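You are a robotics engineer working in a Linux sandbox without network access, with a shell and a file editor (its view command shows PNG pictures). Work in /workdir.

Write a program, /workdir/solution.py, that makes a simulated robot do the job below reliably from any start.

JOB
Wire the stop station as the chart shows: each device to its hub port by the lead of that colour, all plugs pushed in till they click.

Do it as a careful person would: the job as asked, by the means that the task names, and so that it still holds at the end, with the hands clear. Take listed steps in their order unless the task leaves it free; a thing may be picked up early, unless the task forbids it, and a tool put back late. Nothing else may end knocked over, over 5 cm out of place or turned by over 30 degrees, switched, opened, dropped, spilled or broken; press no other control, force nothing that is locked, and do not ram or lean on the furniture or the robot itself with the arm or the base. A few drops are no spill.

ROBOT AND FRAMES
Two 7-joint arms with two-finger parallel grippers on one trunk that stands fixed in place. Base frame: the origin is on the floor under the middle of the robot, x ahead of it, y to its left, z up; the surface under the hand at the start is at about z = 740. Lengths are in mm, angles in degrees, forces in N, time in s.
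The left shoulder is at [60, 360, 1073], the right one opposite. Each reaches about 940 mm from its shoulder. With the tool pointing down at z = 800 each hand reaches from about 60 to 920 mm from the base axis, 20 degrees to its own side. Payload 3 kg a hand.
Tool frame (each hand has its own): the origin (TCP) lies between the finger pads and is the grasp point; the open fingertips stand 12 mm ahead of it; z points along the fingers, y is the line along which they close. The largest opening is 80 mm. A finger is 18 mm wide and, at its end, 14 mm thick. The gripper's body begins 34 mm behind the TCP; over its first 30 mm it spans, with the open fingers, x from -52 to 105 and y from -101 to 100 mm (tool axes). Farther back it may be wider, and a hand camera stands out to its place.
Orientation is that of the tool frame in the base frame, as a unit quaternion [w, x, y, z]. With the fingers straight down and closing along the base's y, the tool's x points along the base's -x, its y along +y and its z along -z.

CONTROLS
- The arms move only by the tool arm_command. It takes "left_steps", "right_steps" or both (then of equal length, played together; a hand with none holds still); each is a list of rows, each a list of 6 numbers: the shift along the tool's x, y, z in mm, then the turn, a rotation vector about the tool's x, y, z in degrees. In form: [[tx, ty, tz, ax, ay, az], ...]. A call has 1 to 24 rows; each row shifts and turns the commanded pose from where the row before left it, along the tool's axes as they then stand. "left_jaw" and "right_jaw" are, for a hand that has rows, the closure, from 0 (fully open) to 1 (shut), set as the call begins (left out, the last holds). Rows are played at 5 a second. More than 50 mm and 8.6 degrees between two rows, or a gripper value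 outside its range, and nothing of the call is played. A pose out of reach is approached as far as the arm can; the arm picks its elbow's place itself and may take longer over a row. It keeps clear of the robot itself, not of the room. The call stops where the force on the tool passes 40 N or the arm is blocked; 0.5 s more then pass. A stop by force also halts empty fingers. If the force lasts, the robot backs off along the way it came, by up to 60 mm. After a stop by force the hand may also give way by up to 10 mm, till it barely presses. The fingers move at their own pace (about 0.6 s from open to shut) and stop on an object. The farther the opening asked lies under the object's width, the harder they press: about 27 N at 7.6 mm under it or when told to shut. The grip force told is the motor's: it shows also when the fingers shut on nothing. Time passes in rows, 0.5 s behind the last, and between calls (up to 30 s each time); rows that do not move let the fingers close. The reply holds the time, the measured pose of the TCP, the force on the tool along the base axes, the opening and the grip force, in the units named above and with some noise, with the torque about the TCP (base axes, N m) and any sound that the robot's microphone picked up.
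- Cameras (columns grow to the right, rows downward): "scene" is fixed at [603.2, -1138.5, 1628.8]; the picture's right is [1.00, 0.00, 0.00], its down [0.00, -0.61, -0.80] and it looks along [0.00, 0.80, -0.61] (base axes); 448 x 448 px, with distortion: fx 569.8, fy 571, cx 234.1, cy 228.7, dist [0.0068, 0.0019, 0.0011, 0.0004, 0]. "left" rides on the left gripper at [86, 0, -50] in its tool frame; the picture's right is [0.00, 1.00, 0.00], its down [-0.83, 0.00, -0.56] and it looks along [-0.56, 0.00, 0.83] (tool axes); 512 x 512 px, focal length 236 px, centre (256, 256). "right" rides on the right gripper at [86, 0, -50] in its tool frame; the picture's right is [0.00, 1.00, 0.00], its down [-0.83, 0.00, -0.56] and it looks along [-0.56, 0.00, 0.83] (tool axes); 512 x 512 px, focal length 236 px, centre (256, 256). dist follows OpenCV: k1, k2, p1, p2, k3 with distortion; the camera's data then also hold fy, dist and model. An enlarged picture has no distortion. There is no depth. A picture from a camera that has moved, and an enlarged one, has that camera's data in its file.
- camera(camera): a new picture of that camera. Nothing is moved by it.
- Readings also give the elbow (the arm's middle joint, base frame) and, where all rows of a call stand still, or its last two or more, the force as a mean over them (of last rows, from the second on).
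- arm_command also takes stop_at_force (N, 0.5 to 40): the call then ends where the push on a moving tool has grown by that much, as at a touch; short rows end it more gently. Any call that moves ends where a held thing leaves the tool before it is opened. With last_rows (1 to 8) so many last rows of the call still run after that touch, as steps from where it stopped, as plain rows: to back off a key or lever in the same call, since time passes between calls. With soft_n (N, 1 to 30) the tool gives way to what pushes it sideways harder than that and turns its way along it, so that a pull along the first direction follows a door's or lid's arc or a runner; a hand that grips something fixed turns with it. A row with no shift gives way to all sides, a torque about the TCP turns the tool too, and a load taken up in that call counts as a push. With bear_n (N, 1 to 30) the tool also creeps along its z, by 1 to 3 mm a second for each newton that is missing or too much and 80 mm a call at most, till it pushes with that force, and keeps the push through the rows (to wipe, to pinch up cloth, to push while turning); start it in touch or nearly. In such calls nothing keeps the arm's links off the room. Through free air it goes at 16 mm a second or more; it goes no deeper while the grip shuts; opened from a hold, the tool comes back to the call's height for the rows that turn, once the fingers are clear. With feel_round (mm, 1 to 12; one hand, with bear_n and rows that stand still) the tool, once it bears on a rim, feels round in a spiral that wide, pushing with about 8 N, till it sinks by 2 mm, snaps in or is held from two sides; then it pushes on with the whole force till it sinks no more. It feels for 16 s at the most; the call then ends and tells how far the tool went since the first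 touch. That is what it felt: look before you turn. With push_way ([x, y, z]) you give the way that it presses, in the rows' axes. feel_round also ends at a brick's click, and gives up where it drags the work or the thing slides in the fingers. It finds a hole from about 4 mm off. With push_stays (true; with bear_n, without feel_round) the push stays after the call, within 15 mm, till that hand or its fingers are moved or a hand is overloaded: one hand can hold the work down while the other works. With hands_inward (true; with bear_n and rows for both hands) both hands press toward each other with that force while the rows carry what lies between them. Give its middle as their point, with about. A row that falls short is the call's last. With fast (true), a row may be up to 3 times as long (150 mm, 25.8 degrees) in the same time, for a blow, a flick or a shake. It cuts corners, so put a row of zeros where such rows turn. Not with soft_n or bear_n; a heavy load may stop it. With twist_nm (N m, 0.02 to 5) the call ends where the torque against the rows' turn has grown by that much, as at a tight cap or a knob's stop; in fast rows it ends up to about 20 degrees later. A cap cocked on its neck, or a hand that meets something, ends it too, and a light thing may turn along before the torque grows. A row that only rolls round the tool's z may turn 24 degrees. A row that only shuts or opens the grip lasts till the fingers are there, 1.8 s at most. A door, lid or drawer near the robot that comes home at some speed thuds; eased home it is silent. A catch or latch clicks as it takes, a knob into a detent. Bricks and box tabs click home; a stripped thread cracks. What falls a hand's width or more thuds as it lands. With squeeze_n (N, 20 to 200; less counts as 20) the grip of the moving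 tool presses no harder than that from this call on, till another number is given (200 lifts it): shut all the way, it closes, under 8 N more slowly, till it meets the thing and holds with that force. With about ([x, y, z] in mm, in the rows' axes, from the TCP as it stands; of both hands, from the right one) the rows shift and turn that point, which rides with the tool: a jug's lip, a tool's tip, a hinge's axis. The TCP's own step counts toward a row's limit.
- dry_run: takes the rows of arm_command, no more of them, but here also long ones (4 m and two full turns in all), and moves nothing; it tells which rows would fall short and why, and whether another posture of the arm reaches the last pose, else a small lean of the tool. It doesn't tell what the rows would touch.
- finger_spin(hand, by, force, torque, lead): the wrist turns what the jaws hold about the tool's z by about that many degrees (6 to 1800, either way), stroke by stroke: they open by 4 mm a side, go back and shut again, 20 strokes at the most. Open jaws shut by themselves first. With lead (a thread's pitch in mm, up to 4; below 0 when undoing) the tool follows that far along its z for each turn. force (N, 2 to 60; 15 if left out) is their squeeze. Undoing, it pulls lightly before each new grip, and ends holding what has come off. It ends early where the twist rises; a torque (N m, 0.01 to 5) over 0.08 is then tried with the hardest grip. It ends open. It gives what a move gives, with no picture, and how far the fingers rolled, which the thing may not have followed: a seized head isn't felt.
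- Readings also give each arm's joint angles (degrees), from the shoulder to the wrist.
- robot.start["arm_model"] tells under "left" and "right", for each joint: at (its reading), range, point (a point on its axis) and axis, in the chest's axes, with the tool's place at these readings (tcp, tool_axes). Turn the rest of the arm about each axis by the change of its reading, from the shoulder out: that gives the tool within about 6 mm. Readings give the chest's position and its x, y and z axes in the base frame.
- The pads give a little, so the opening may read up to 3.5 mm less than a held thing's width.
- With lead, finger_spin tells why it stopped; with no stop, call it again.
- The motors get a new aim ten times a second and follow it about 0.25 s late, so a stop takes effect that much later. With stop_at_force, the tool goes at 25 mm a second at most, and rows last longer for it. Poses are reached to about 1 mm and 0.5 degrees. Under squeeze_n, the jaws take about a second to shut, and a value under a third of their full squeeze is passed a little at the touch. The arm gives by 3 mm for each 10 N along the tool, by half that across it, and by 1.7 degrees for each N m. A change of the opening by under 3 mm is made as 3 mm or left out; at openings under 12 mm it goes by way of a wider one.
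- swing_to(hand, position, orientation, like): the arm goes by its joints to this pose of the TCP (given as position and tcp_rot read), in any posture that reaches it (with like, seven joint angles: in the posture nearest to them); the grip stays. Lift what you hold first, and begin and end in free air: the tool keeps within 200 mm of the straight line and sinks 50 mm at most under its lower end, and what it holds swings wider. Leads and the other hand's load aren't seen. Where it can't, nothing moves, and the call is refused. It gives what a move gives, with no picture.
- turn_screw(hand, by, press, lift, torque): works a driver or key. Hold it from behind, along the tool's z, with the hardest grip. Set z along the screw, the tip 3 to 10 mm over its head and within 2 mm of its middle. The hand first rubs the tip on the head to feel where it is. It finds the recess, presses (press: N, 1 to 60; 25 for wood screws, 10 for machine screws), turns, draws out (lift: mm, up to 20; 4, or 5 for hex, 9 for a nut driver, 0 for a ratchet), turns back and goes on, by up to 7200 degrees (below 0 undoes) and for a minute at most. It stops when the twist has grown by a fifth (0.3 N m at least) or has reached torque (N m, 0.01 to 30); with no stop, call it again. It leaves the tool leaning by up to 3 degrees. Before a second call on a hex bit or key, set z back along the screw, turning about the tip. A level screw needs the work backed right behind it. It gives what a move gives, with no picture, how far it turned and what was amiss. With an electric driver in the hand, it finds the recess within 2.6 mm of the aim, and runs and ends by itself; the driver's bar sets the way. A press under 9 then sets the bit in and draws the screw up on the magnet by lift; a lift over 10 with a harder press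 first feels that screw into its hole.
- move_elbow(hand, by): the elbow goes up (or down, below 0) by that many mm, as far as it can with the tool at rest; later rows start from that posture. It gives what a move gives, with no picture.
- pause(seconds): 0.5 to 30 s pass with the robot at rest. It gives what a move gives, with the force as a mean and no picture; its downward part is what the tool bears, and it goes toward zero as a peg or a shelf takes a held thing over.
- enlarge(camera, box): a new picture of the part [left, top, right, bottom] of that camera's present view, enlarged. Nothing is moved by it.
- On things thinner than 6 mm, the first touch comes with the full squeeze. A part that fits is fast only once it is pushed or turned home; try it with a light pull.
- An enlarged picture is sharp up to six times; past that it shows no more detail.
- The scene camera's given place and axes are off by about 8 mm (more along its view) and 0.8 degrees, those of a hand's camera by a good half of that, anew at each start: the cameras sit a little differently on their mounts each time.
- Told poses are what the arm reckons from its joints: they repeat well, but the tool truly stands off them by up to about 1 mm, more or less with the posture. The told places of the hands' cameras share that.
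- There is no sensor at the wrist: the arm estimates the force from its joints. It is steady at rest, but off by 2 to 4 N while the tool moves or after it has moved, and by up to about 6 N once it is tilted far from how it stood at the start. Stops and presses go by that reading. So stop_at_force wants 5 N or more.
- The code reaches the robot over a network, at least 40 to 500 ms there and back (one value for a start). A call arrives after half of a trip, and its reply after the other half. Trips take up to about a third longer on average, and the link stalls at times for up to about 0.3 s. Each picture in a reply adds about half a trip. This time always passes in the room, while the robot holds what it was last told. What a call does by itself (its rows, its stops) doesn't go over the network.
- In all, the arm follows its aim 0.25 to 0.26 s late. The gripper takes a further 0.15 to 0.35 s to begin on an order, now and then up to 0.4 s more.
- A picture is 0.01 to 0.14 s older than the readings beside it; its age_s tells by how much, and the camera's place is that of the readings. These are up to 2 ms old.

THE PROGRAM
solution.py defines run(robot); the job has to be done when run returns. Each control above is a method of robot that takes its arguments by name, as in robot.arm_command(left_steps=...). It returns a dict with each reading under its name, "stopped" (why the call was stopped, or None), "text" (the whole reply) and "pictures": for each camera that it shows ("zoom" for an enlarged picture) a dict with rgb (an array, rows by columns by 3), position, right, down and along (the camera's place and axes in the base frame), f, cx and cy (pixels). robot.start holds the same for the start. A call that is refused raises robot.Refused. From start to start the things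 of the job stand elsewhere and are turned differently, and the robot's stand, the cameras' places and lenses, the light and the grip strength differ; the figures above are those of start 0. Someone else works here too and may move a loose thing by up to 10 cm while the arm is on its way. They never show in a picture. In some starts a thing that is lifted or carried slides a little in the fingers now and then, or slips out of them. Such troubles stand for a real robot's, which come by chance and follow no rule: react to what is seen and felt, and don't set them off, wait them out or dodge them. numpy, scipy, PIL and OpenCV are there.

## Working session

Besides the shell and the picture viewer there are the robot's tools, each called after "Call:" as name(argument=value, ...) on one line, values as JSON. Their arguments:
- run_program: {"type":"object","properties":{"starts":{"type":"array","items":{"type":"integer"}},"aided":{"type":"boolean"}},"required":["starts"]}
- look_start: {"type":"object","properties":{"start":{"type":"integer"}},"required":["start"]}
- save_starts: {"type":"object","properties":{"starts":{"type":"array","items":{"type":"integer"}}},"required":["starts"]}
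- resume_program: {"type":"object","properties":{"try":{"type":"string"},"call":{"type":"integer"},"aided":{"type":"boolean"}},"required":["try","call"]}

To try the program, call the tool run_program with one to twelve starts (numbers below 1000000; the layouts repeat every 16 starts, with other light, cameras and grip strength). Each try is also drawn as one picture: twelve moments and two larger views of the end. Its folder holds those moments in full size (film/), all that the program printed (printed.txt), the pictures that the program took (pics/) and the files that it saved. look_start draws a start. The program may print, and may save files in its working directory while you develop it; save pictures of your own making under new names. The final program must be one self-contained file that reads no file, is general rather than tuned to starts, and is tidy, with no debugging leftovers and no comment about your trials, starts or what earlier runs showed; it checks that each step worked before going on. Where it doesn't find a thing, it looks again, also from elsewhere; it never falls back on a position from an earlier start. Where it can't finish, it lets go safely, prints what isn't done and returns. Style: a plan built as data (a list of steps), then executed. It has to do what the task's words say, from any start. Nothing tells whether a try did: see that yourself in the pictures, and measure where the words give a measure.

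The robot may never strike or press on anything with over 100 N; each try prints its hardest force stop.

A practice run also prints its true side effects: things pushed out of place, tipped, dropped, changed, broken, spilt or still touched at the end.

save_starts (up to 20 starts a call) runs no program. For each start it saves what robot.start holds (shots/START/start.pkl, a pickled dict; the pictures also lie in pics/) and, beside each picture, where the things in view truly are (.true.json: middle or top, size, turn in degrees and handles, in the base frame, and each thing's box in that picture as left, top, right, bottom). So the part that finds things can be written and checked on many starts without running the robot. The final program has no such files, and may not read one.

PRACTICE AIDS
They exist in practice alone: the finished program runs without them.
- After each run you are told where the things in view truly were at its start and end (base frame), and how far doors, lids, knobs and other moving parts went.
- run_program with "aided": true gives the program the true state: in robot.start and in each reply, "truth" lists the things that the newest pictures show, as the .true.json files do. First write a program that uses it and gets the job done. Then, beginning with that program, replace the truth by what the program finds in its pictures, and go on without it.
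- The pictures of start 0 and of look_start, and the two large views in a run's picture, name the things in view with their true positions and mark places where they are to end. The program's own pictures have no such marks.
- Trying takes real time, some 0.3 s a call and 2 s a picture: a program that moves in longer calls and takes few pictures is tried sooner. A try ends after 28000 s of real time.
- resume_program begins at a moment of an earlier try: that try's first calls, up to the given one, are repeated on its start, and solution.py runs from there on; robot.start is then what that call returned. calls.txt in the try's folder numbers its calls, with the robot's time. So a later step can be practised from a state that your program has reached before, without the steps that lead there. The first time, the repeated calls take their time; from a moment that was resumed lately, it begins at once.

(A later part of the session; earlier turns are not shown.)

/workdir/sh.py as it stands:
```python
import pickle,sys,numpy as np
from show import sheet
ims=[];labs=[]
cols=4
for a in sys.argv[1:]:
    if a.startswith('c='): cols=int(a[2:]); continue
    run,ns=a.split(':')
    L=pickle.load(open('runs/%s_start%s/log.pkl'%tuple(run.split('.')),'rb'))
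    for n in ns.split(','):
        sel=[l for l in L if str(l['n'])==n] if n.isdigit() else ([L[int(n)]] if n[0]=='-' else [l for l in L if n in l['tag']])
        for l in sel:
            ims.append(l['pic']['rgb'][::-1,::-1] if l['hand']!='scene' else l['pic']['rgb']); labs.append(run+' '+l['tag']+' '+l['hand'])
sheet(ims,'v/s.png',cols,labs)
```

```bash
cd /workdir && python3 sh.py c=4 013.0:read_chart 013.2:read_chart; cat show.py util.py; ls runs
```

```text
import pickle,sys,numpy as np
from PIL import Image,ImageDraw
def sheet(ims,out,cols=3,labels=None):
    w=max(i.shape[1] for i in ims);h=max(i.shape[0] for i in ims)
    rows=(len(ims)+cols-1)//cols
    W=Image.new('RGB',(w*cols,h*rows))
    for k,i in enumerate(ims):
        im=Image.fromarray(np.ascontiguousarray(i))
        if labels: ImageDraw.Draw(im).text((3,3),str(labels[k]),fill=(255,255,0))
        W.paste(im,((k%cols)*w,(k//cols)*h))
    W.save(out)
if __name__=='__main__':
    L=pickle.load(open(sys.argv[1]+'/log.pkl','rb'))
    tags=sys.argv[2].split(',')
    sel=[l for t in tags for l in L if l['tag']==t]
    sheet([l['pic']['rgb'][::-1,::-1] if l['hand']!='scene' else l['pic']['rgb'] for l in sel],'v/s.png',int(sys.argv[3]) if len(sys.argv)>3 else 3,[l['tag'] for l in sel])
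import pickle,json,numpy as np
from scipy.spatial.transform import Rotation as Rot
np.set_printoptions(precision=2,suppress=True,linewidth=160)
def qR(q): return Rot.from_quat([q[1],q[2],q[3],q[0]]).as_matrix()
def load(s): return pickle.load(open(f'shots/{s}/start.pkl','rb'))
def truth(s): return json.load(open(f'shots/{s}/pics/000_left.true.json'))['things']
def ray(p,u,v):
    d=np.array(p['along'])+np.array(p['right'])*(u-p['cx'])/p['f']+np.array(p['down'])*(v-p['cy'])/p.get('fy',p['f'])
    return np.array(p['position'],float),d/np.linalg.norm(d)
def proj(p,X):
    d=np.asarray(X,float)-np.array(p['position'])
    z=d@np.array(p['along'])
    return np.stack([p['cx']+p['f']*(d@np.array(p['right']))/z,p['cy']+p.get('fy',p['f'])*(d@np.array(p['down']))/z],-1)
def tri(rays):
    A=np.zeros((3,3));b=np.zeros(3)
    for o,d in rays:
        M=np.eye(3)-np.outer(d,d);A+=M;b+=M@o
    X=np.linalg.solve(A,b)
    return X,[round(float(np.linalg.norm(np.cross(X-o,d))),2) for o,d in rays]
002_start0
003_start0
004_start0
005_start0
006_start0
007_start0
008_start0
009_start0
009_start5
009_start9
010_start0
011_start0
011_start1
011_start10
011_start11
011_start2
011_start3
011_start4
011_start5
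011_start6
011_start7
011_start8
011_start9
012_start0
013_start0
013_start14
013_start2
013_start4
014_start0
```

View /workdir/v/s.png

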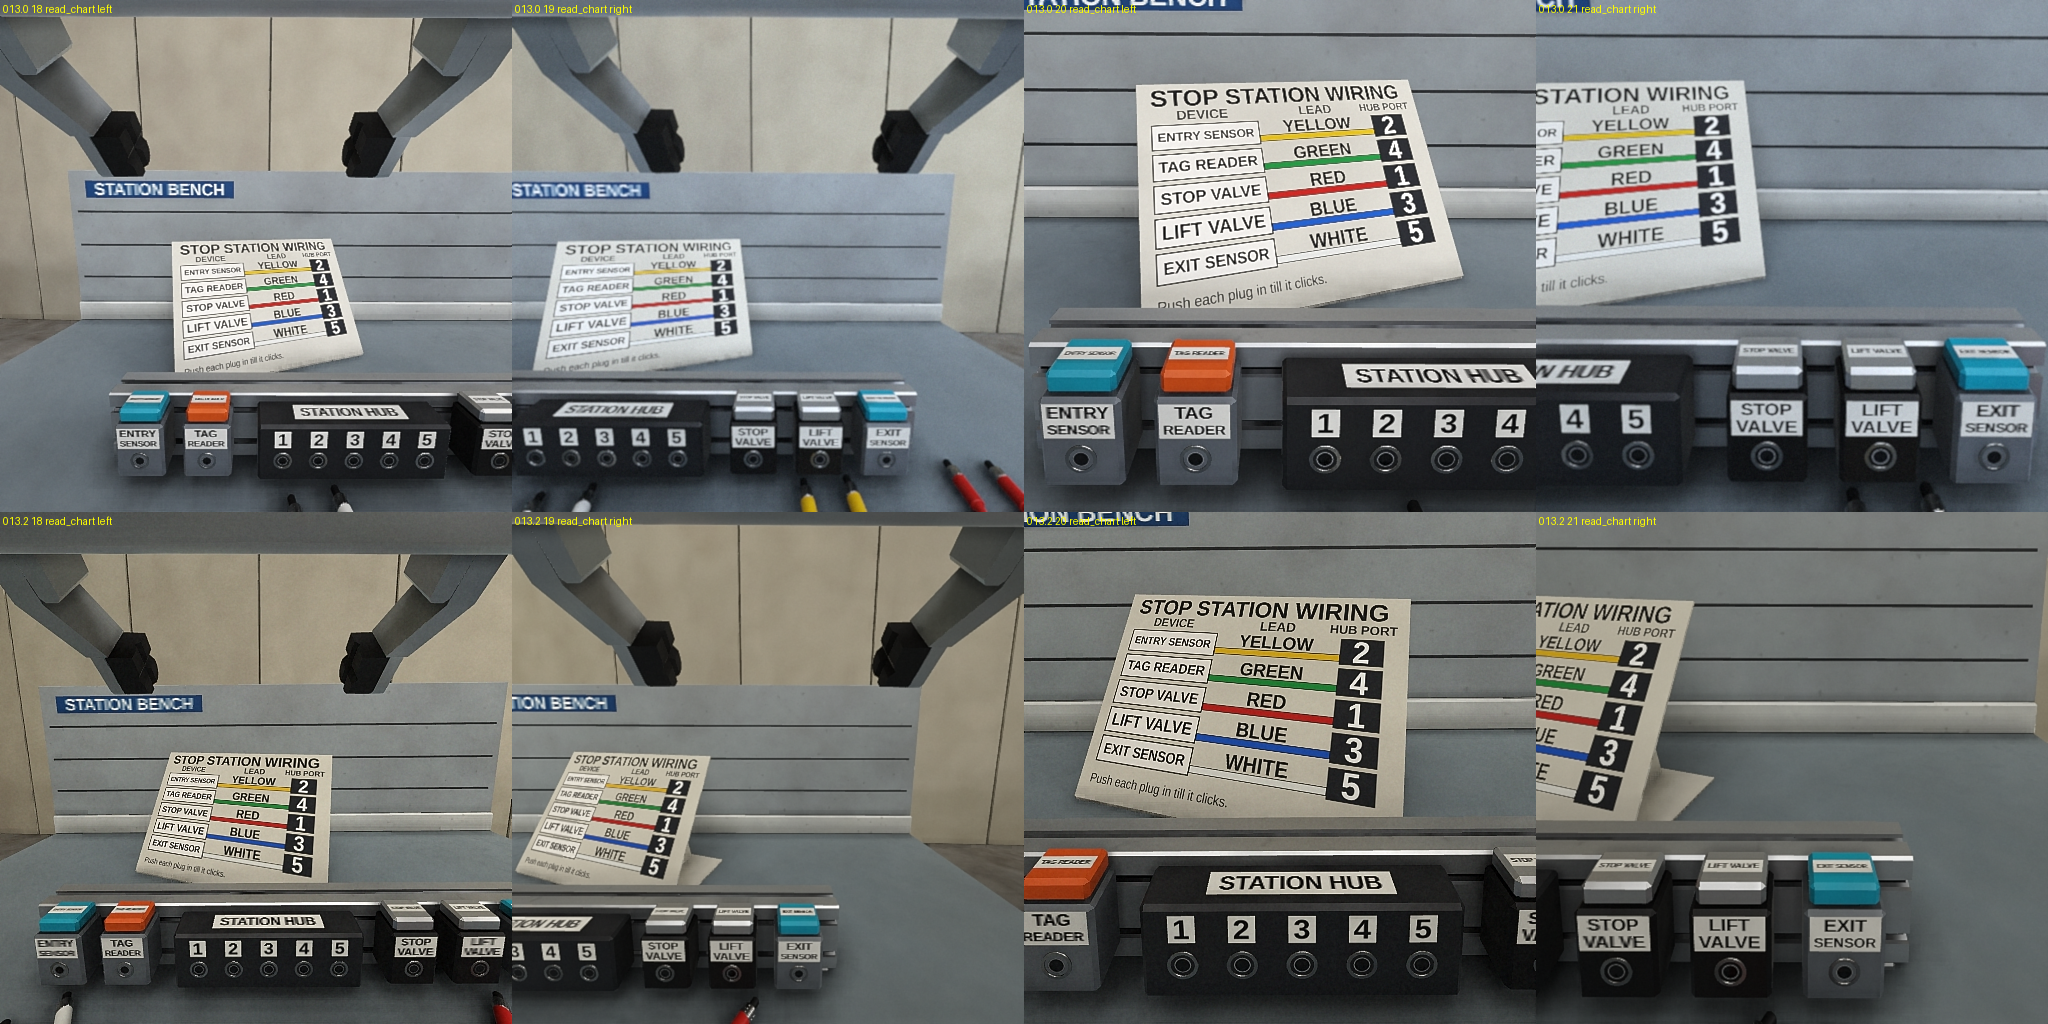

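```bash
cd /workdir && cat top.py; cat t7.py; python3 sh.py c=4 013.0:22,23 013.2:22,23 013.4:22,23 013.14:22,23; cat runs/013_start2/trace.txt | sed -n 20,140p
```

```text
import cv2,sys
from util import *
from show import sheet
def rect(p,z=743,x0=300,x1=900,y0=-620,y1=620,s=0.42):
    xs=np.arange(x1,x0,-1/s);ys=np.arange(y1,y0,-1/s)
    G=np.stack(list(np.meshgrid(xs,ys,indexing='ij'))+[np.full((len(xs),len(ys)),z)],-1)
    uv=proj(p,G).astype(np.float32)
    return cv2.remap(p['rgb'],uv[...,0],uv[...,1],cv2.INTER_LINEAR),G
if __name__=='__main__':
    ims=[]
    for s in range(16):
        S=load(s)
        a,G=rect(S['pictures']['left']);b,_=rect(S['pictures']['right'])
        im=np.where((G[...,1:2]>0),a,b).copy()
        for x in range(400,900,100): cv2.line(im,(0,int((900-x)*.42)),(6,int((900-x)*.42)),(255,255,0))
        ims.append(im)
    sheet(ims,'v/s.png',3,list(range(16)))
import pickle,time,sys,os
os.chdir('/workdir'); exec(open('core.py').read()); os.chdir('v'); exec(open('../src/dev.py').read()); os.chdir('..')
_OUT=sys.stdout
from util import truth,load
D=pickle.load(open('cal.pkl','rb'))
class R: pass
for s in map(int,sys.argv[1:]):
    L={l['tag']:l for l in pickle.load(open(f'runs/011_start{s}/log.pkl','rb'))}
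    V={t:View(l['pic'],l['hand'],D[s][0][l['hand']]) for t,l in L.items()}
    print(s,find_rail([V['ol'],V['or']])[4],D[s][1][4])
    r=R(); r.start=load(s); job=Job(r); lab=D[s][1]
    job.station=Station(lab-np.outer(LABEL_RISE,[0,0,1]),lab[:,0].mean()-345)
    job.wires=[Wire("yellow", 0, 3), Wire("green", 1, 5), Wire("red", 7, 2), Wire("blue", 8, 4), Wire("white", 9, 6)]
    job.arms.rise=lambda h:None; job.look_with_both=lambda *a:[V['ol'],V['or']]
    def stop(d): raise Trouble()
    job.draw=stop
    t=time.time()
    try: job.lay_out()
    except Trouble: pass
    print('time',time.time()-t)
14 camera left
15 camera right
  # read_chart
16 t 13.8 l [638.3, 271.5, 939.4] F [-1.6, 0.8, -1.5] w 79.9   
16 t 13.8 r [638.1, -69.8, 939.1] F [-1.5, 1.8, -2.4] w 79.9   
17 t 15.6 l [605.3, 149.2, 1079.7] F [-4.0, -1.3, -0.3] w 79.9   
17 t 15.6 r [604.2, -149.5, 1079.9] F [0.4, -0.1, -2.4] w 79.9   
18 camera left
19 camera right
20 enlarge left
21 enlarge right
  # lay_out
22 t 18.6 l [504.8, 337.5, 1039.9] F [-0.3, 0.2, 0.2] w 79.9   
22 t 18.6 r [504.4, -103.8, 1040.0] F [0.0, 1.2, -0.6] w 79.9   
23 camera left
24 camera right
  # 
      7.5 white drag left 5.2 [548. 310.] -> [[505.0, 230.0], [470.0, 210.0]]
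      8.4 green drag left 7.8 [421. 509.] -> [[370.0, 389.0], [336.0, 409.0]]
      29.1 yellow drag right 12.5 [440.  42.] -> [[356.0, -375.0], [321.0, -395.0]]
      37.2 red drag right 5.9 [563. -85.] -> [[519.0, -203.0], [480.0, -193.0]] 
      yellow ['plug(639,13,-14 deg,0.96)44', 'plug(619,-41,-18 deg,0.93)44'] buried 1
      green ['plug(582,423,-11 deg,0.96)44', 'plug(592,474,-12 deg,0.96)44'] buried 0
      red ['plug(693,-159,-35 deg,0.95)44', 'plug(722,-116,-34 deg,0.90)22'] buried 5
      blue ['plug(623,127,30 deg,0.96)43', 'plug(653,83,35 deg,0.95)44'] buried 14
      white ['plug(697,402,32 deg,0.95)44', 'plug(724,358,32 deg,0.92)44'] buried 0
25 t 25.1 l [547.8, 310.4, 842.0] F [-2.2, -0.7, 0.7] w 27.7   
25 t 25.1 r [484.0, -240.4, 1000.2] F [-0.6, 1.1, 0.5] w 79.9   
26 t 26.1 l [548.9, 308.9, 771.9] F [-1.6, 0.9, 1.6] w 27.7   
27 t 27.7 l [548.3, 310.5, 752.6] F [-2.5, -0.5, 7.2] w 27.4   
28 t 28.9 l [548.3, 311.3, 752.5] F [-1.5, 1.6, 7.7] w 3.4   
29 t 30.9 l [504.9, 229.6, 787.9] F [0.6, 1.4, 0.6] w 3.4   
30 t 32.3 l [469.5, 209.3, 755.3] F [0.1, 2.0, 1.1] w 3.4   
31 t 33.7 l [469.6, 209.4, 755.4] F [-1.2, 1.8, 1.1] w 28.3   
32 t 35.1 l [469.7, 209.5, 890.1] F [-0.9, -0.8, -3.2] w 28.3   
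33 t 37.7 l [505.2, 335.3, 1040.2] F [-0.8, 1.3, 0.0] w 79.9   
33 t 37.7 r [504.4, -104.0, 1040.0] F [-1.6, -0.1, -0.8] w 79.9   
34 camera left
35 camera right
  # 
      -3.7 white take left 0.0 Lplug(635,304,33 deg,0.91) Rplug(665,238,26 deg,0.89) aside[462. 351. 772.]
      8.7 green drag left 7.8 [421. 509.] -> [[370.0, 389.0], [335.0, 409.0]]
      28.2 yellow drag right 12.3 [440.  43.] -> [[335.0, -375.0], [301.0, -395.0]]
      37.4 red drag right 6.2 [563. -85.] -> [[499.0, -203.0], [460.0, -193.0]] 
      yellow ['plug(639,13,-14 deg,0.96)44', 'plug(620,-42,-17 deg,0.95)44'] buried 1
      green ['plug(582,423,-11 deg,0.97)44', 'plug(592,474,-12 deg,0.96)44'] buried 0
      red ['plug(692,-159,-35 deg,0.96)44', 'plug(722,-116,-34 deg,0.89)22'] buried 5
      blue ['plug(623,127,30 deg,0.95)43', 'plug(654,83,35 deg,0.94)44'] buried 13
      white ['plug(635,304,33 deg,0.91)44', 'plug(665,238,26 deg,0.89)44'] buried 0
  # take_first_plug
36 t 44.3 l [628.8, 301.6, 857.6] F [-2.3, -1.1, 0.2] w 28.3   
36 t 44.3 r [484.3, -238.9, 1000.4] F [-1.7, 1.5, -0.4] w 79.9   
37 t 45.1 l [615.5, 292.0, 831.6] F [-0.7, -0.6, 0.8] w 28.3   
38 camera left
  # plug(635,304,33 deg,0.91) plug(665,305,30 deg,0.77)
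39 t 46.3 l [646.4, 294.0, 833.2] F [-3.8, -1.0, -0.6] w 28.3   
40 camera left
  # plug(665,305,30 deg,0.77) plug(668,309,31 deg,0.88)
41 t 47.6 l [661.9, 304.9, 773.6] F [-1.3, 1.2, 0.6] w 28.3   
42 t 49.2 l [662.1, 306.0, 755.4] F [-3.3, -0.6, 7.6] w 28.4   
43 t 50.4 l [661.9, 306.4, 755.4] F [-3.1, 1.0, 7.0] w 14.1  held [-6.2  0.5 -5.7] tilt 90  
44 t 51.4 l [661.8, 306.0, 771.3] F [-1.9, 1.3, -2.2] w 14.1  held [-5.9  0.8 -5.8] tilt 90  
45 t 54.2 l [462.7, 350.3, 773.0] F [-0.9, -0.7, 1.6] w 14.1  held [-6.   0.9 -5.3] tilt 90  
  # take_second_plug
46 t 58.1 r [641.4, 229.2, 833.1] F [-0.7, -1.4, -1.0] w 28.1   
47 camera right
  # plug(665,238,26 deg,0.89) plug(685,193,5 deg,0.79)
48 t 59.8 r [664.0, 191.1, 832.5] F [-1.1, 0.8, -1.2] w 28.1   
49 camera right
  # plug(685,193,5 deg,0.79) plug(689,194,2 deg,0.84)
50 t 61.2 r [681.3, 193.4, 773.9] F [0.2, 0.3, -1.0] w 28.1   
51 t 62.8 r [682.3, 194.4, 754.9] F [-0.5, 1.3, 1.2] w 28.1   
52 t 64.0 r [682.2, 194.1, 755.0] F [-1.7, -0.6, 3.5] w 14.1  held [-6.3 -0.1 -4.9] tilt 89  
  # carry_to_rail
53 t 65.6 l [461.8, 350.7, 844.5] F [-0.6, 2.3, -0.6] w 14.1  held [-5.5 -0.  -5.1] tilt 90  
53 t 65.6 r [682.1, 193.2, 842.7] F [0.7, 0.7, -2.6] w 14.1  held [-6.   0.8 -4.9] tilt 89  
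54 t 69.4 l [692.8, 56.0, 849.6] F [-2.5, -1.0, -1.0] w 14.1  held [-5.7  0.7 -5.1] tilt 90  
54 t 69.4 r [676.4, -192.3, 838.2] F [0.6, -0.2, -2.3] w 14.1  held [-5.4  0.8 -5.3] tilt 89  
  # plug_into_hub
55 t 70.8 l [700.6, 55.2, 793.1] F [-1.5, -0.5, 2.2] w 14.1  held [-6.   0.5 -5.6] tilt 92  
56 camera left
57 t 76.1 l [727.1, 55.9, 793.2] F [-2.2, -0.4, -1.1] w 14.1  held [-6.1  0.8 -5.5] tilt 90 stopped in row 4 (left hand): it sank and bears again, or is held from two sides; the commanded pose is now the measured one snap
  # [26.   0.3  0.4]
58 t 77.3 l [727.1, 55.9, 793.2] F [-2.5, 0.0, -0.5] w 28.1   
59 t 79.1 l [700.7, 67.9, 855.9] F [-3.9, -0.6, -1.4] w 28.1   
  # plug_into_device
60 t 81.5 l [484.6, 239.8, 998.9] F [-1.1, -1.3, -0.1] w 28.1   
61 t 82.5 r [695.4, -182.0, 822.7] F [-1.3, -1.2, -0.9] w 14.1  held [-5.   0.6 -4.9] tilt 89  
62 t 83.5 r [700.6, -181.8, 793.5] F [-1.0, -1.4, -0.3] w 14.1  held [-5.8  1.2 -5.4] tilt 89  
63 camera right
64 t 88.6 r [726.4, -182.7, 793.3] F [-3.5, -1.0, -0.8] w 14.1  held [-6.   1.2 -4.8] tilt 88 stopped in row 4 (right hand): it sank and bears again, or is held from two sides; the commanded pose is now the measured one snap
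  # [25.8 -0.6  0.5]
65 t 89.6 r [726.5, -182.7, 793.4] F [-1.7, -0.6, -1.7] w 28.1   
66 t 90.6 r [699.0, -196.0, 855.2] F [-0.3, -0.5, -2.2] w 28.1   
  # lay_out
67 t 91.5 r [698.7, -195.9, 890.3] F [-1.1, -1.7, -2.0] w 28.1   
68 t 93.5 l [504.2, 337.2, 1040.8] F [-0.3, -0.3, 0.1] w 79.8   
68 t 93.5 r [504.1, -103.4, 1040.9] F [0.2, 1.0, -1.3] w 79.9   
69 camera left
70 camera right
  # 
      6.1 green drag left 5.8 [421. 509.] -> [[457.0, 290.0], [419.0, 279.0]]
      28.6 yellow drag right 13.6 [436.  35.] -> [[325.0, 35.0], [358.0, -383.0], [323.0, -403.0]]
      43.8 blue drag left 12.2 [477.  25.] -> [[486.0, 311.0], [448.0, 321.0]] 
      yellow ['plug(620,-41,-17 deg,0.93)44', 'plug(639,14,-14 deg,0.91)44'] buried 1
      green ['plug(582,424,-11 deg,0.97)44', 'plug(592,474,-11 deg,0.96)44'] buried 0
      red ['plug(692,-158,-35 deg,0.96)44', 'plug(723,-116,-34 deg,0.90)22'] buried 12
      blue ['plug(623,127,30 deg,0.96)42', 'plug(654,83,34 deg,0.95)44'] buried 15
71 t 100.2 l [419.6, 509.9, 841.9] F [-1.8, -0.4, 0.3] w 27.9   
71 t 100.2 r [484.7, -239.2, 999.6] F [-1.9, 0.6, -1.0] w 79.9   
72 t 101.9 l [421.2, 510.1, 771.6] F [-2.0, 0.2, 0.7] w 27.9   
73 t 103.5 l [421.1, 509.0, 752.7] F [-3.1, -0.2, 6.4] w 27.7   
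74 t 104.8 l [420.9, 509.6, 752.9] F [-2.1, 0.1, 7.7] w 2.9   
75 t 109.1 l [457.3, 289.5, 789.0] F [-1.7, 0.4, -1.2] w 2.9   
76 t 110.5 l [418.1, 279.1, 755.2] F [-0.6, -0.3, 0.4] w 2.9   
77 t 111.8 l [418.0, 279.0, 755.3] F [-0.4, 0.2, 0.2] w 27.9   
78 t 113.4 l [418.3, 278.8, 888.7] F [-1.8, 0.0, -1.0] w 27.9   
79 t 115.0 l [504.4, 336.3, 1041.1] F [-0.8, -0.4, -0.4] w 79.9   
79 t 115.0 r [504.2, -103.8, 1039.5] F [-1.1, 0.3, -0.9] w 79.9   
80 camera left
81 camera right
```

View /workdir/v/s.png

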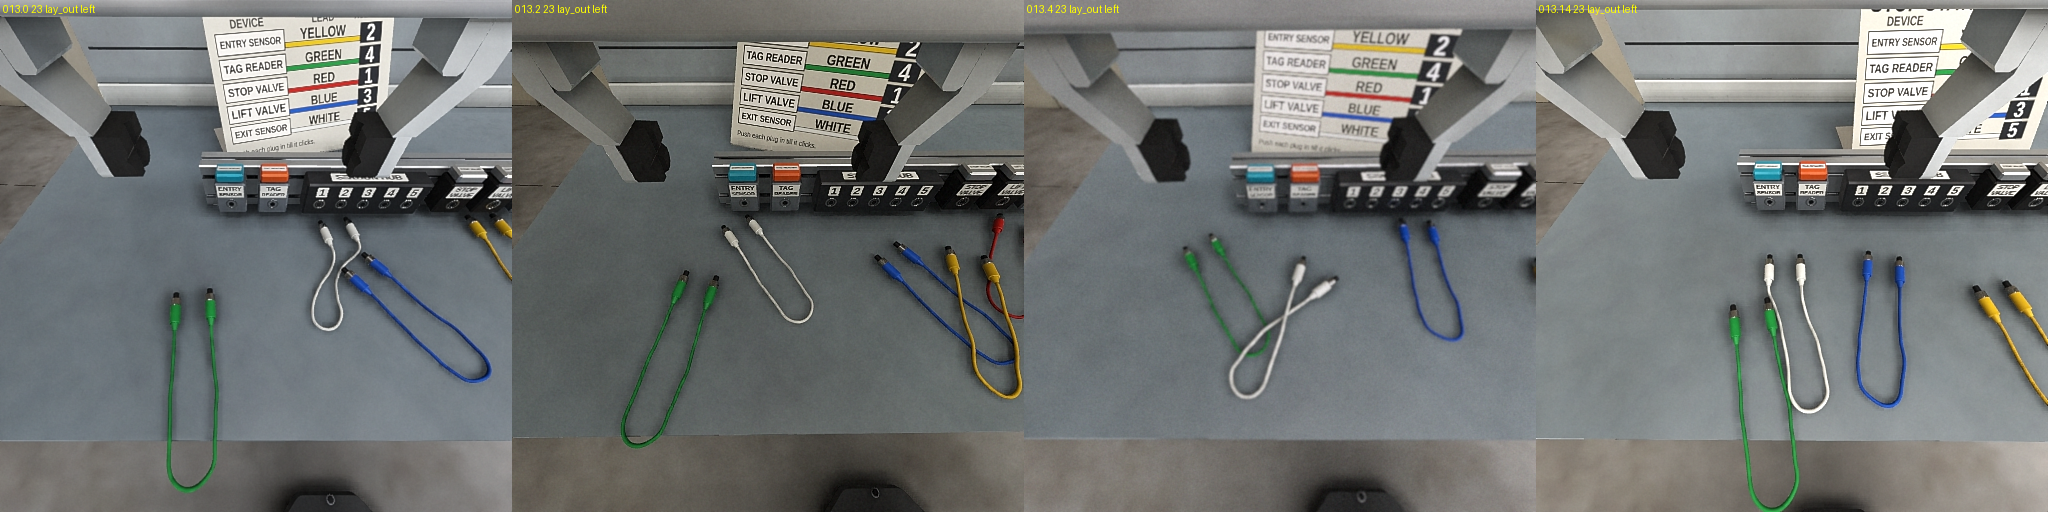

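```bash
cd /workdir && python3 top.py
```

```text
(no output)
```

View /workdir/v/s.png

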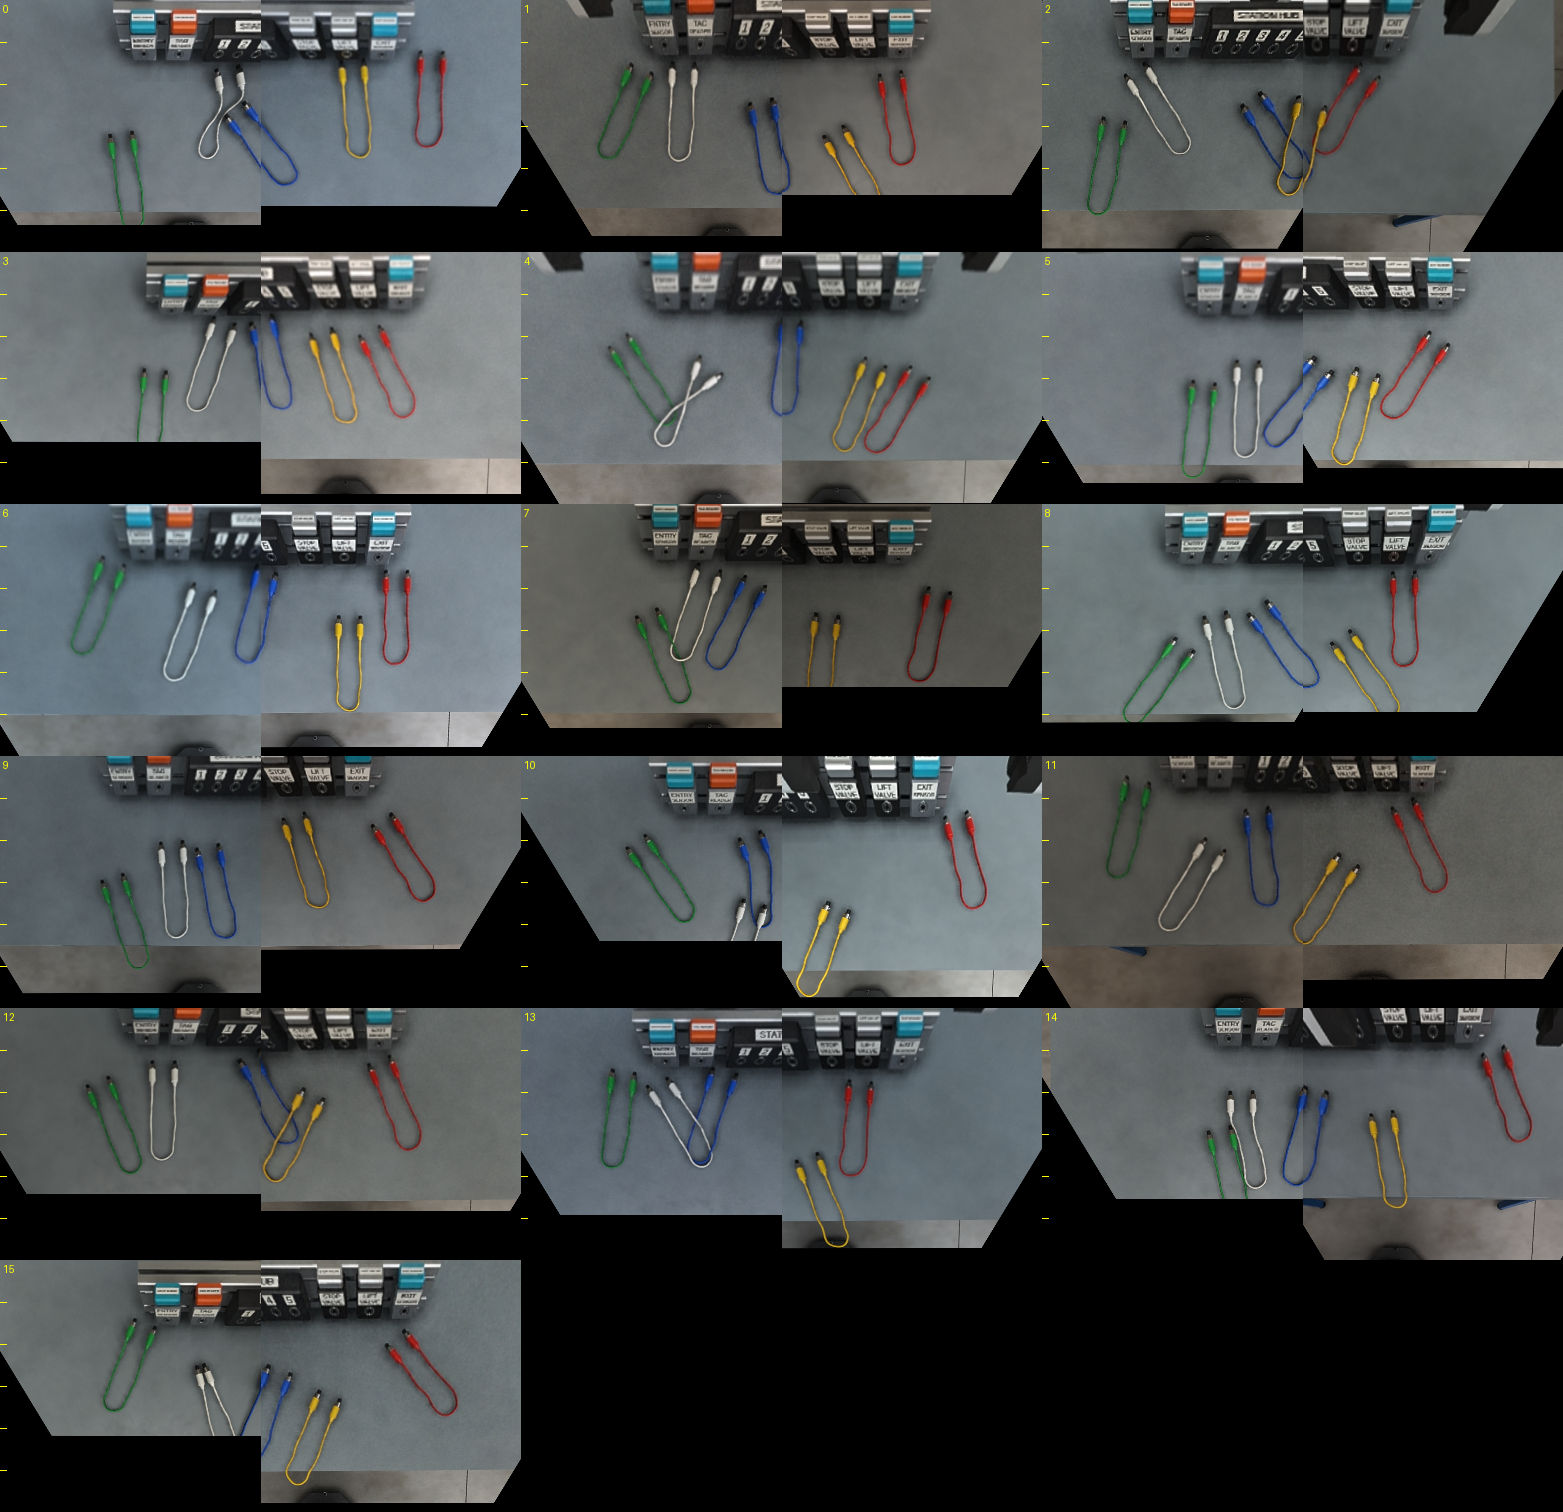

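```bash
cd /workdir && for r in 002 003 004 005 006 007 008 010; do echo == $r; ls runs/${r}_start0 | tr '\n' ' '; echo; head -c 700 runs/${r}_start0/printed.txt; done; cat e2.py
```

```text
== 002
calls.txt film film.png log.pkl pics printed.txt solution.py 
t 2.1 left pos [620.0, 150.0, 949.9] F [0.1, 0.2, 1.2] T [-0.1, -0.11, 0.16] w 80.1 0.1 stop None {} []
t: 2.1
left_position: [620.0, 150.0, 949.9]
left_tcp_rot: [0.087, 0.0, 0.996, -0.002]
left_wrist_force: [0.1, 0.2, 1.2]
left_wrist_torque: [-0.1, -0.11, 0.16]
left_width: 80.1
left_grasp_force: 0.1
left_joint angles: [12.2, 13.5, 8.8, 123.0, -9.6, 34.5, 28.1]
left_elbow: [206.9, 315.1, 1361.0]
right_position: [592.3, -251.0, 1106.2]
right_tcp_rot: [0.0, 0.002, 1.0, 0.0]
right_wrist_force: [-0.9, 1.9, -2.2]
right_wrist_torque: [-0.21, -0.09, 0.18]
right_width: 80.1
right_grasp_force: 0.1
right_joint angles: [6.6, -2.2, 4.9, 115.8, 0.2, 66.3, 11.6]
right_elbow: [128.9, -345.2, 1391.7]
left j== 003
calls.txt film film.png log.pkl pics printed.txt solution.py 
t 1.5 left pos [560.0, 249.4, 1000.7] F [0.8, -1.5, 0.6] T [-0.02, -0.1, 0.01] w 15.9 0.1 stop None {} []
t 4.8 right pos [559.7, -49.8, 1040.2] F [1.4, -1.8, -3.3] T [0.45, 0.02, -0.01] w 80.1 0.0 stop None {} []
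t 8.4 left pos [560.2, 249.8, 999.7] F [1.0, -1.7, 0.3] T [-0.14, 0.03, 0.08] w 15.9 0.1 stop None {} []
== 004
calls.txt film film.png log.pkl pics printed.txt solution.py 
t 3.3 right pos [600.0, 0.7, 900.1] F [1.0, -0.4, -2.6] T [0.07, -0.09, 0.06] w 80.1 0.1 stop None {} []
t 5.6 left pos [558.2, 298.0, 807.7] F [0.2, -1.8, 2.0] T [0.06, -0.07, 0.16] w 36.0 0.1 stop None {} []
t 7.2 left pos [558.1, 299.4, 762.9] F [2.1, -0.1, 0.5] T [-0.14, -0.02, 0.14] w 36.0 0.0 stop None {} []
t 8.9 left pos [557.8, 297.9, 754.3] F [1.6, 0.4, 0.8] T [-0.29, 0.09, 0.11] w 36.0 0.0 stop stopped in row 5 (left hand): the force on the tool changed by as much as was asked; the commanded pose now lies on the row's line, as far along as the tool got {} []
t 10.2 left pos [557.9, 298.1, 754.3] F [1.8, 0.3, 0.8] T [-0.27, 0.11, 0.11] w 36.0 0.2 stop None {} []
t 11.1 left pos [55== 005
calls.txt film film.png log.pkl pics printed.txt solution.py 
t 18.4 left pos [699.7, 200.9, 791.9] F [-0.2, -0.7, -0.1] T [-0.05, -0.26, 0.22] w 14.1 26.9 stop None {} []
t 19.3 left pos [699.8, 199.9, 792.0] F [-0.2, -1.1, -1.1] T [-0.24, -0.36, 0.18] w 14.1 27.2 stop None {} []
    {'name': 'green plug', 'centre': [704.0, 200.0, 785.0], 'yaw': -90.0, 'tilt': 91, 'foot_top_z': [777.0, 793.0]}
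t 20.9 left pos [702.4, 199.9, 791.7] F [0.0, -1.0, -1.0] T [-0.16, -0.27, 0.17] w 14.1 27.1 stop None {} []
[]
    {'name': 'green plug', 'centre': [707.0, 200.0, 785.0], 'yaw': -90.0, 'tilt': 91, 'foot_top_z': [777.0, 793.0]}
t 22.4 left pos [704.6, 200.1, 791.7] F [-0.3, -1.5, -0.4] T [0.01, -0.32, 0.22] w 14.1 26.8 stop None {} []
[]
t 23.7 left pos [707.1, == 006
calls.txt film film.png log.pkl pics printed.txt solution.py 
t 39.6 left pos [722.4, 199.9, 791.5] F [-13.9, -0.2, 4.9] T [-0.02, 0.11, 0.12] w 14.1 26.9 stop None {} []
t 41.5 left pos [722.3, 199.9, 791.5] F [0.8, -1.6, 1.1] T [-0.05, -0.02, 0.09] w 27.0 0.0 stop None {} []
t 42.6 left pos [703.9, 200.1, 858.6] F [2.9, -0.2, 0.3] T [-0.18, 0.26, 0.04] w 27.0 0.0 stop None {} []
t 44.0 left pos [680.5, 280.7, 950.3] F [0.5, -1.5, 0.4] T [0.06, -0.07, 0.07] w 27.0 0.0 stop None {} []
44.0
    green lead [634.0, 268.0, 753.0] None None [[699.0, 200.0, 784.0], [739.0, 326.0, 747.0], [567.0, 296.0, 742.0], [567.0, 255.0, 745.0]]
    green plug [765.0, 336.0, 748.0] -70.0 90 
    green plug [726.0, 200.0, 784.0] -90.0 91 
53.1
    green lead [634.0, 268.0== 007
calls.txt film film.png log.pkl pics printed.txt solution.py 
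  t 18.7 [443.0, 308.0, 752.0] None None [[535.0, 295.0, 785.0], [528.0, 347.0, 747.0], [368.0, 315.0, 739.0], [375.0, 279.0, 741.0]] ; [555.0, 351.0, 747.0] -82.0 90  ; [562.0, 299.0, 785.0] -82.0 91 
  t 21.3 [443.0, 308.0, 752.0] None None [[535.0, 295.0, 785.0], [528.0, 347.0, 747.0], [368.0, 315.0, 739.0], [375.0, 279.0, 741.0]] ; [555.0, 351.0, 747.0] -82.0 90  ; [562.0, 299.0, 785.0] -82.0 91 
  t 24.0 [443.0, 308.0, 752.0] None None [[535.0, 295.0, 785.0], [528.0, 347.0, 747.0], [368.0, 315.0, 739.0], [375.0, 279.0, 741.0]] ; [555.0, 351.0, 747.0] -82.0 90  ; [562.0, 299.0, 785.0] -82.0 91 
t 25.3 left pos [556.6, 298.2, 899.7] F [0.9, 0.0, 1.5] T [-0.06, -0.15, -0.06] w 14.1 27.2 st== 008
calls.txt film film.png log.pkl pics printed.txt solution.py 
  t 17.2 [567. 298. 812.] [457, 297, 760]   ; [568, 341, 748] -78.0 90 ; [571, 298, 805] -82.0 91
  t 18.5 [578. 299. 832.] [470, 303, 768]   ; [584, 350, 748] -80.0 90 ; [582, 300, 825] -82.0 90
  t 19.8 [587. 297. 852.] [484, 299, 775]   ; [597, 348, 748] -84.0 90 ; [591, 298, 845] -83.0 91
  t 21.1 [596. 298. 872.] [444, 338, 778]   ; [369, 458, 649] 65.0 31 ; [600, 299, 864] -82.0 90
  t 22.4 [607. 297. 892.] [450, 283, 775]   ; [385, 255, 593] 24.0 21 ; [612, 298, 885] -82.0 91
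  t 24.0 [607. 297. 892.] [451, 289, 777]   ; [386, 302, 592] 32.0 2 ; [612, 298, 884] -82.0 91
  t 25.7 [607. 297. 892.] [451, 289, 777]   ; [388, 306, 593] 33.0 1 ; [612, 298, 884] -82.0 91
  t 27.4 [607. 297. == 010
calls.txt film film.png pics printed.txt solution.py 
1.5 0 from [703.3, 201.7, 791.9] to [716.0, 200.3, 791.9] [-5.6, -1.0, 0.4] None None [([720.0, 200.0, 785.0], 0.0, 91)] 21.7
-1.5 0 from [703.1, 198.6, 791.7] to [711.0, 198.0, 791.8] [-2.2, 0.4, -0.5] stopped in row 7 None [([716.0, 198.0, 785.0], 0.0, 91)] 26.5
2.5 0 from [703.1, 203.2, 791.5] to [711.1, 202.5, 791.5] [0.1, 0.8, 0.6] stopped in row 7 None [([716.0, 202.0, 784.0], 0.0, 91)] 31.4
-2.5 0 from [702.6, 197.6, 792.5] to [711.0, 197.6, 792.0] [-0.6, -1.5, 0.0] stopped in row 7 None [([716.0, 197.0, 785.0], 0.0, 91)] 36.3
3.5 0 from [702.4, 203.2, 792.6] to [711.3, 203.1, 792.3] [-0.7, -1.2, 0.5] stopped in row 7 None [([715.0, 203.0, 785.0], 0.0, 91)] 41.4
0 1.5 from [703.2, 200
def watch(robot,col,n,dt=1.0):
    for i in range(n):
        r=robot._r.pause(seconds=dt)
        _say('   t',r['t'],[(t['centre'],wrap(t.get('yaw',0)+90,180)) for t in r['truth'] if t['name']==col+' plug'],[t['centre'] for t in r['truth'] if t['name']==col+' lead'])
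def run(robot):
    a=Arms(robot)
    a.move({'right':hand_pose([600,-374,900],0),'left':hand_pose([500,350,1000],0)},{'right':AJAR})
    a.look('right')
    def grip(p,yaw):
        a.move({'right':hand_pose([*p,800],yaw)})
        a.move({'right':hand_pose([*p,760],yaw)})
        a.move({'right':hand_pose([*p,753.3],yaw)},pace=2.0)
        a.set_jaw('right',SHUT)
    def drop():
        a.set_jaw('right',AJAR); a.move({'right':a.pose('right').moved(0,0,60)})
    grip([600,-372],0)
    a.move({'right':hand_pose([450,-372,755],0)},pace=20.0)
    watch(robot,'red',3)
    drop(); watch(robot,'red',8)
    a.look('right')
    r=robot._r.dry_run(right_steps=[[0,-300,0,0,0,0]],left_steps=[[0,-350,200,0,0,0]])
    _say({k:v for k,v in r.items() if k!='truth'})
    a.move({'right':hand_pose([450,-300,1000],0)})
    st=Station(np.stack([np.full(10,745.),35+SOCKET_OFFSETS,np.full(10,785.)],-1),400)
    m=TableMap(a.look('right'),st,[300,-700],[800,0],1.5)
    p=max(m.plugs('red'),key=lambda p:p.place[1]); i=24
    yaw=bearing(p.cord[i-2]-p.cord[i+2]); grip(p.cord[i],yaw)
    a.move({'right':hand_pose([*(p.cord[i]+[30,-170]),790],yaw)},pace=20.0)
    watch(robot,'red',3)
    a.move({'right':hand_pose([*(p.cord[i]+[0,-170]),755],yaw)},pace=20.0)
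    watch(robot,'red',3)
    drop(); watch(robot,'red',12)
    a.look('right')
```

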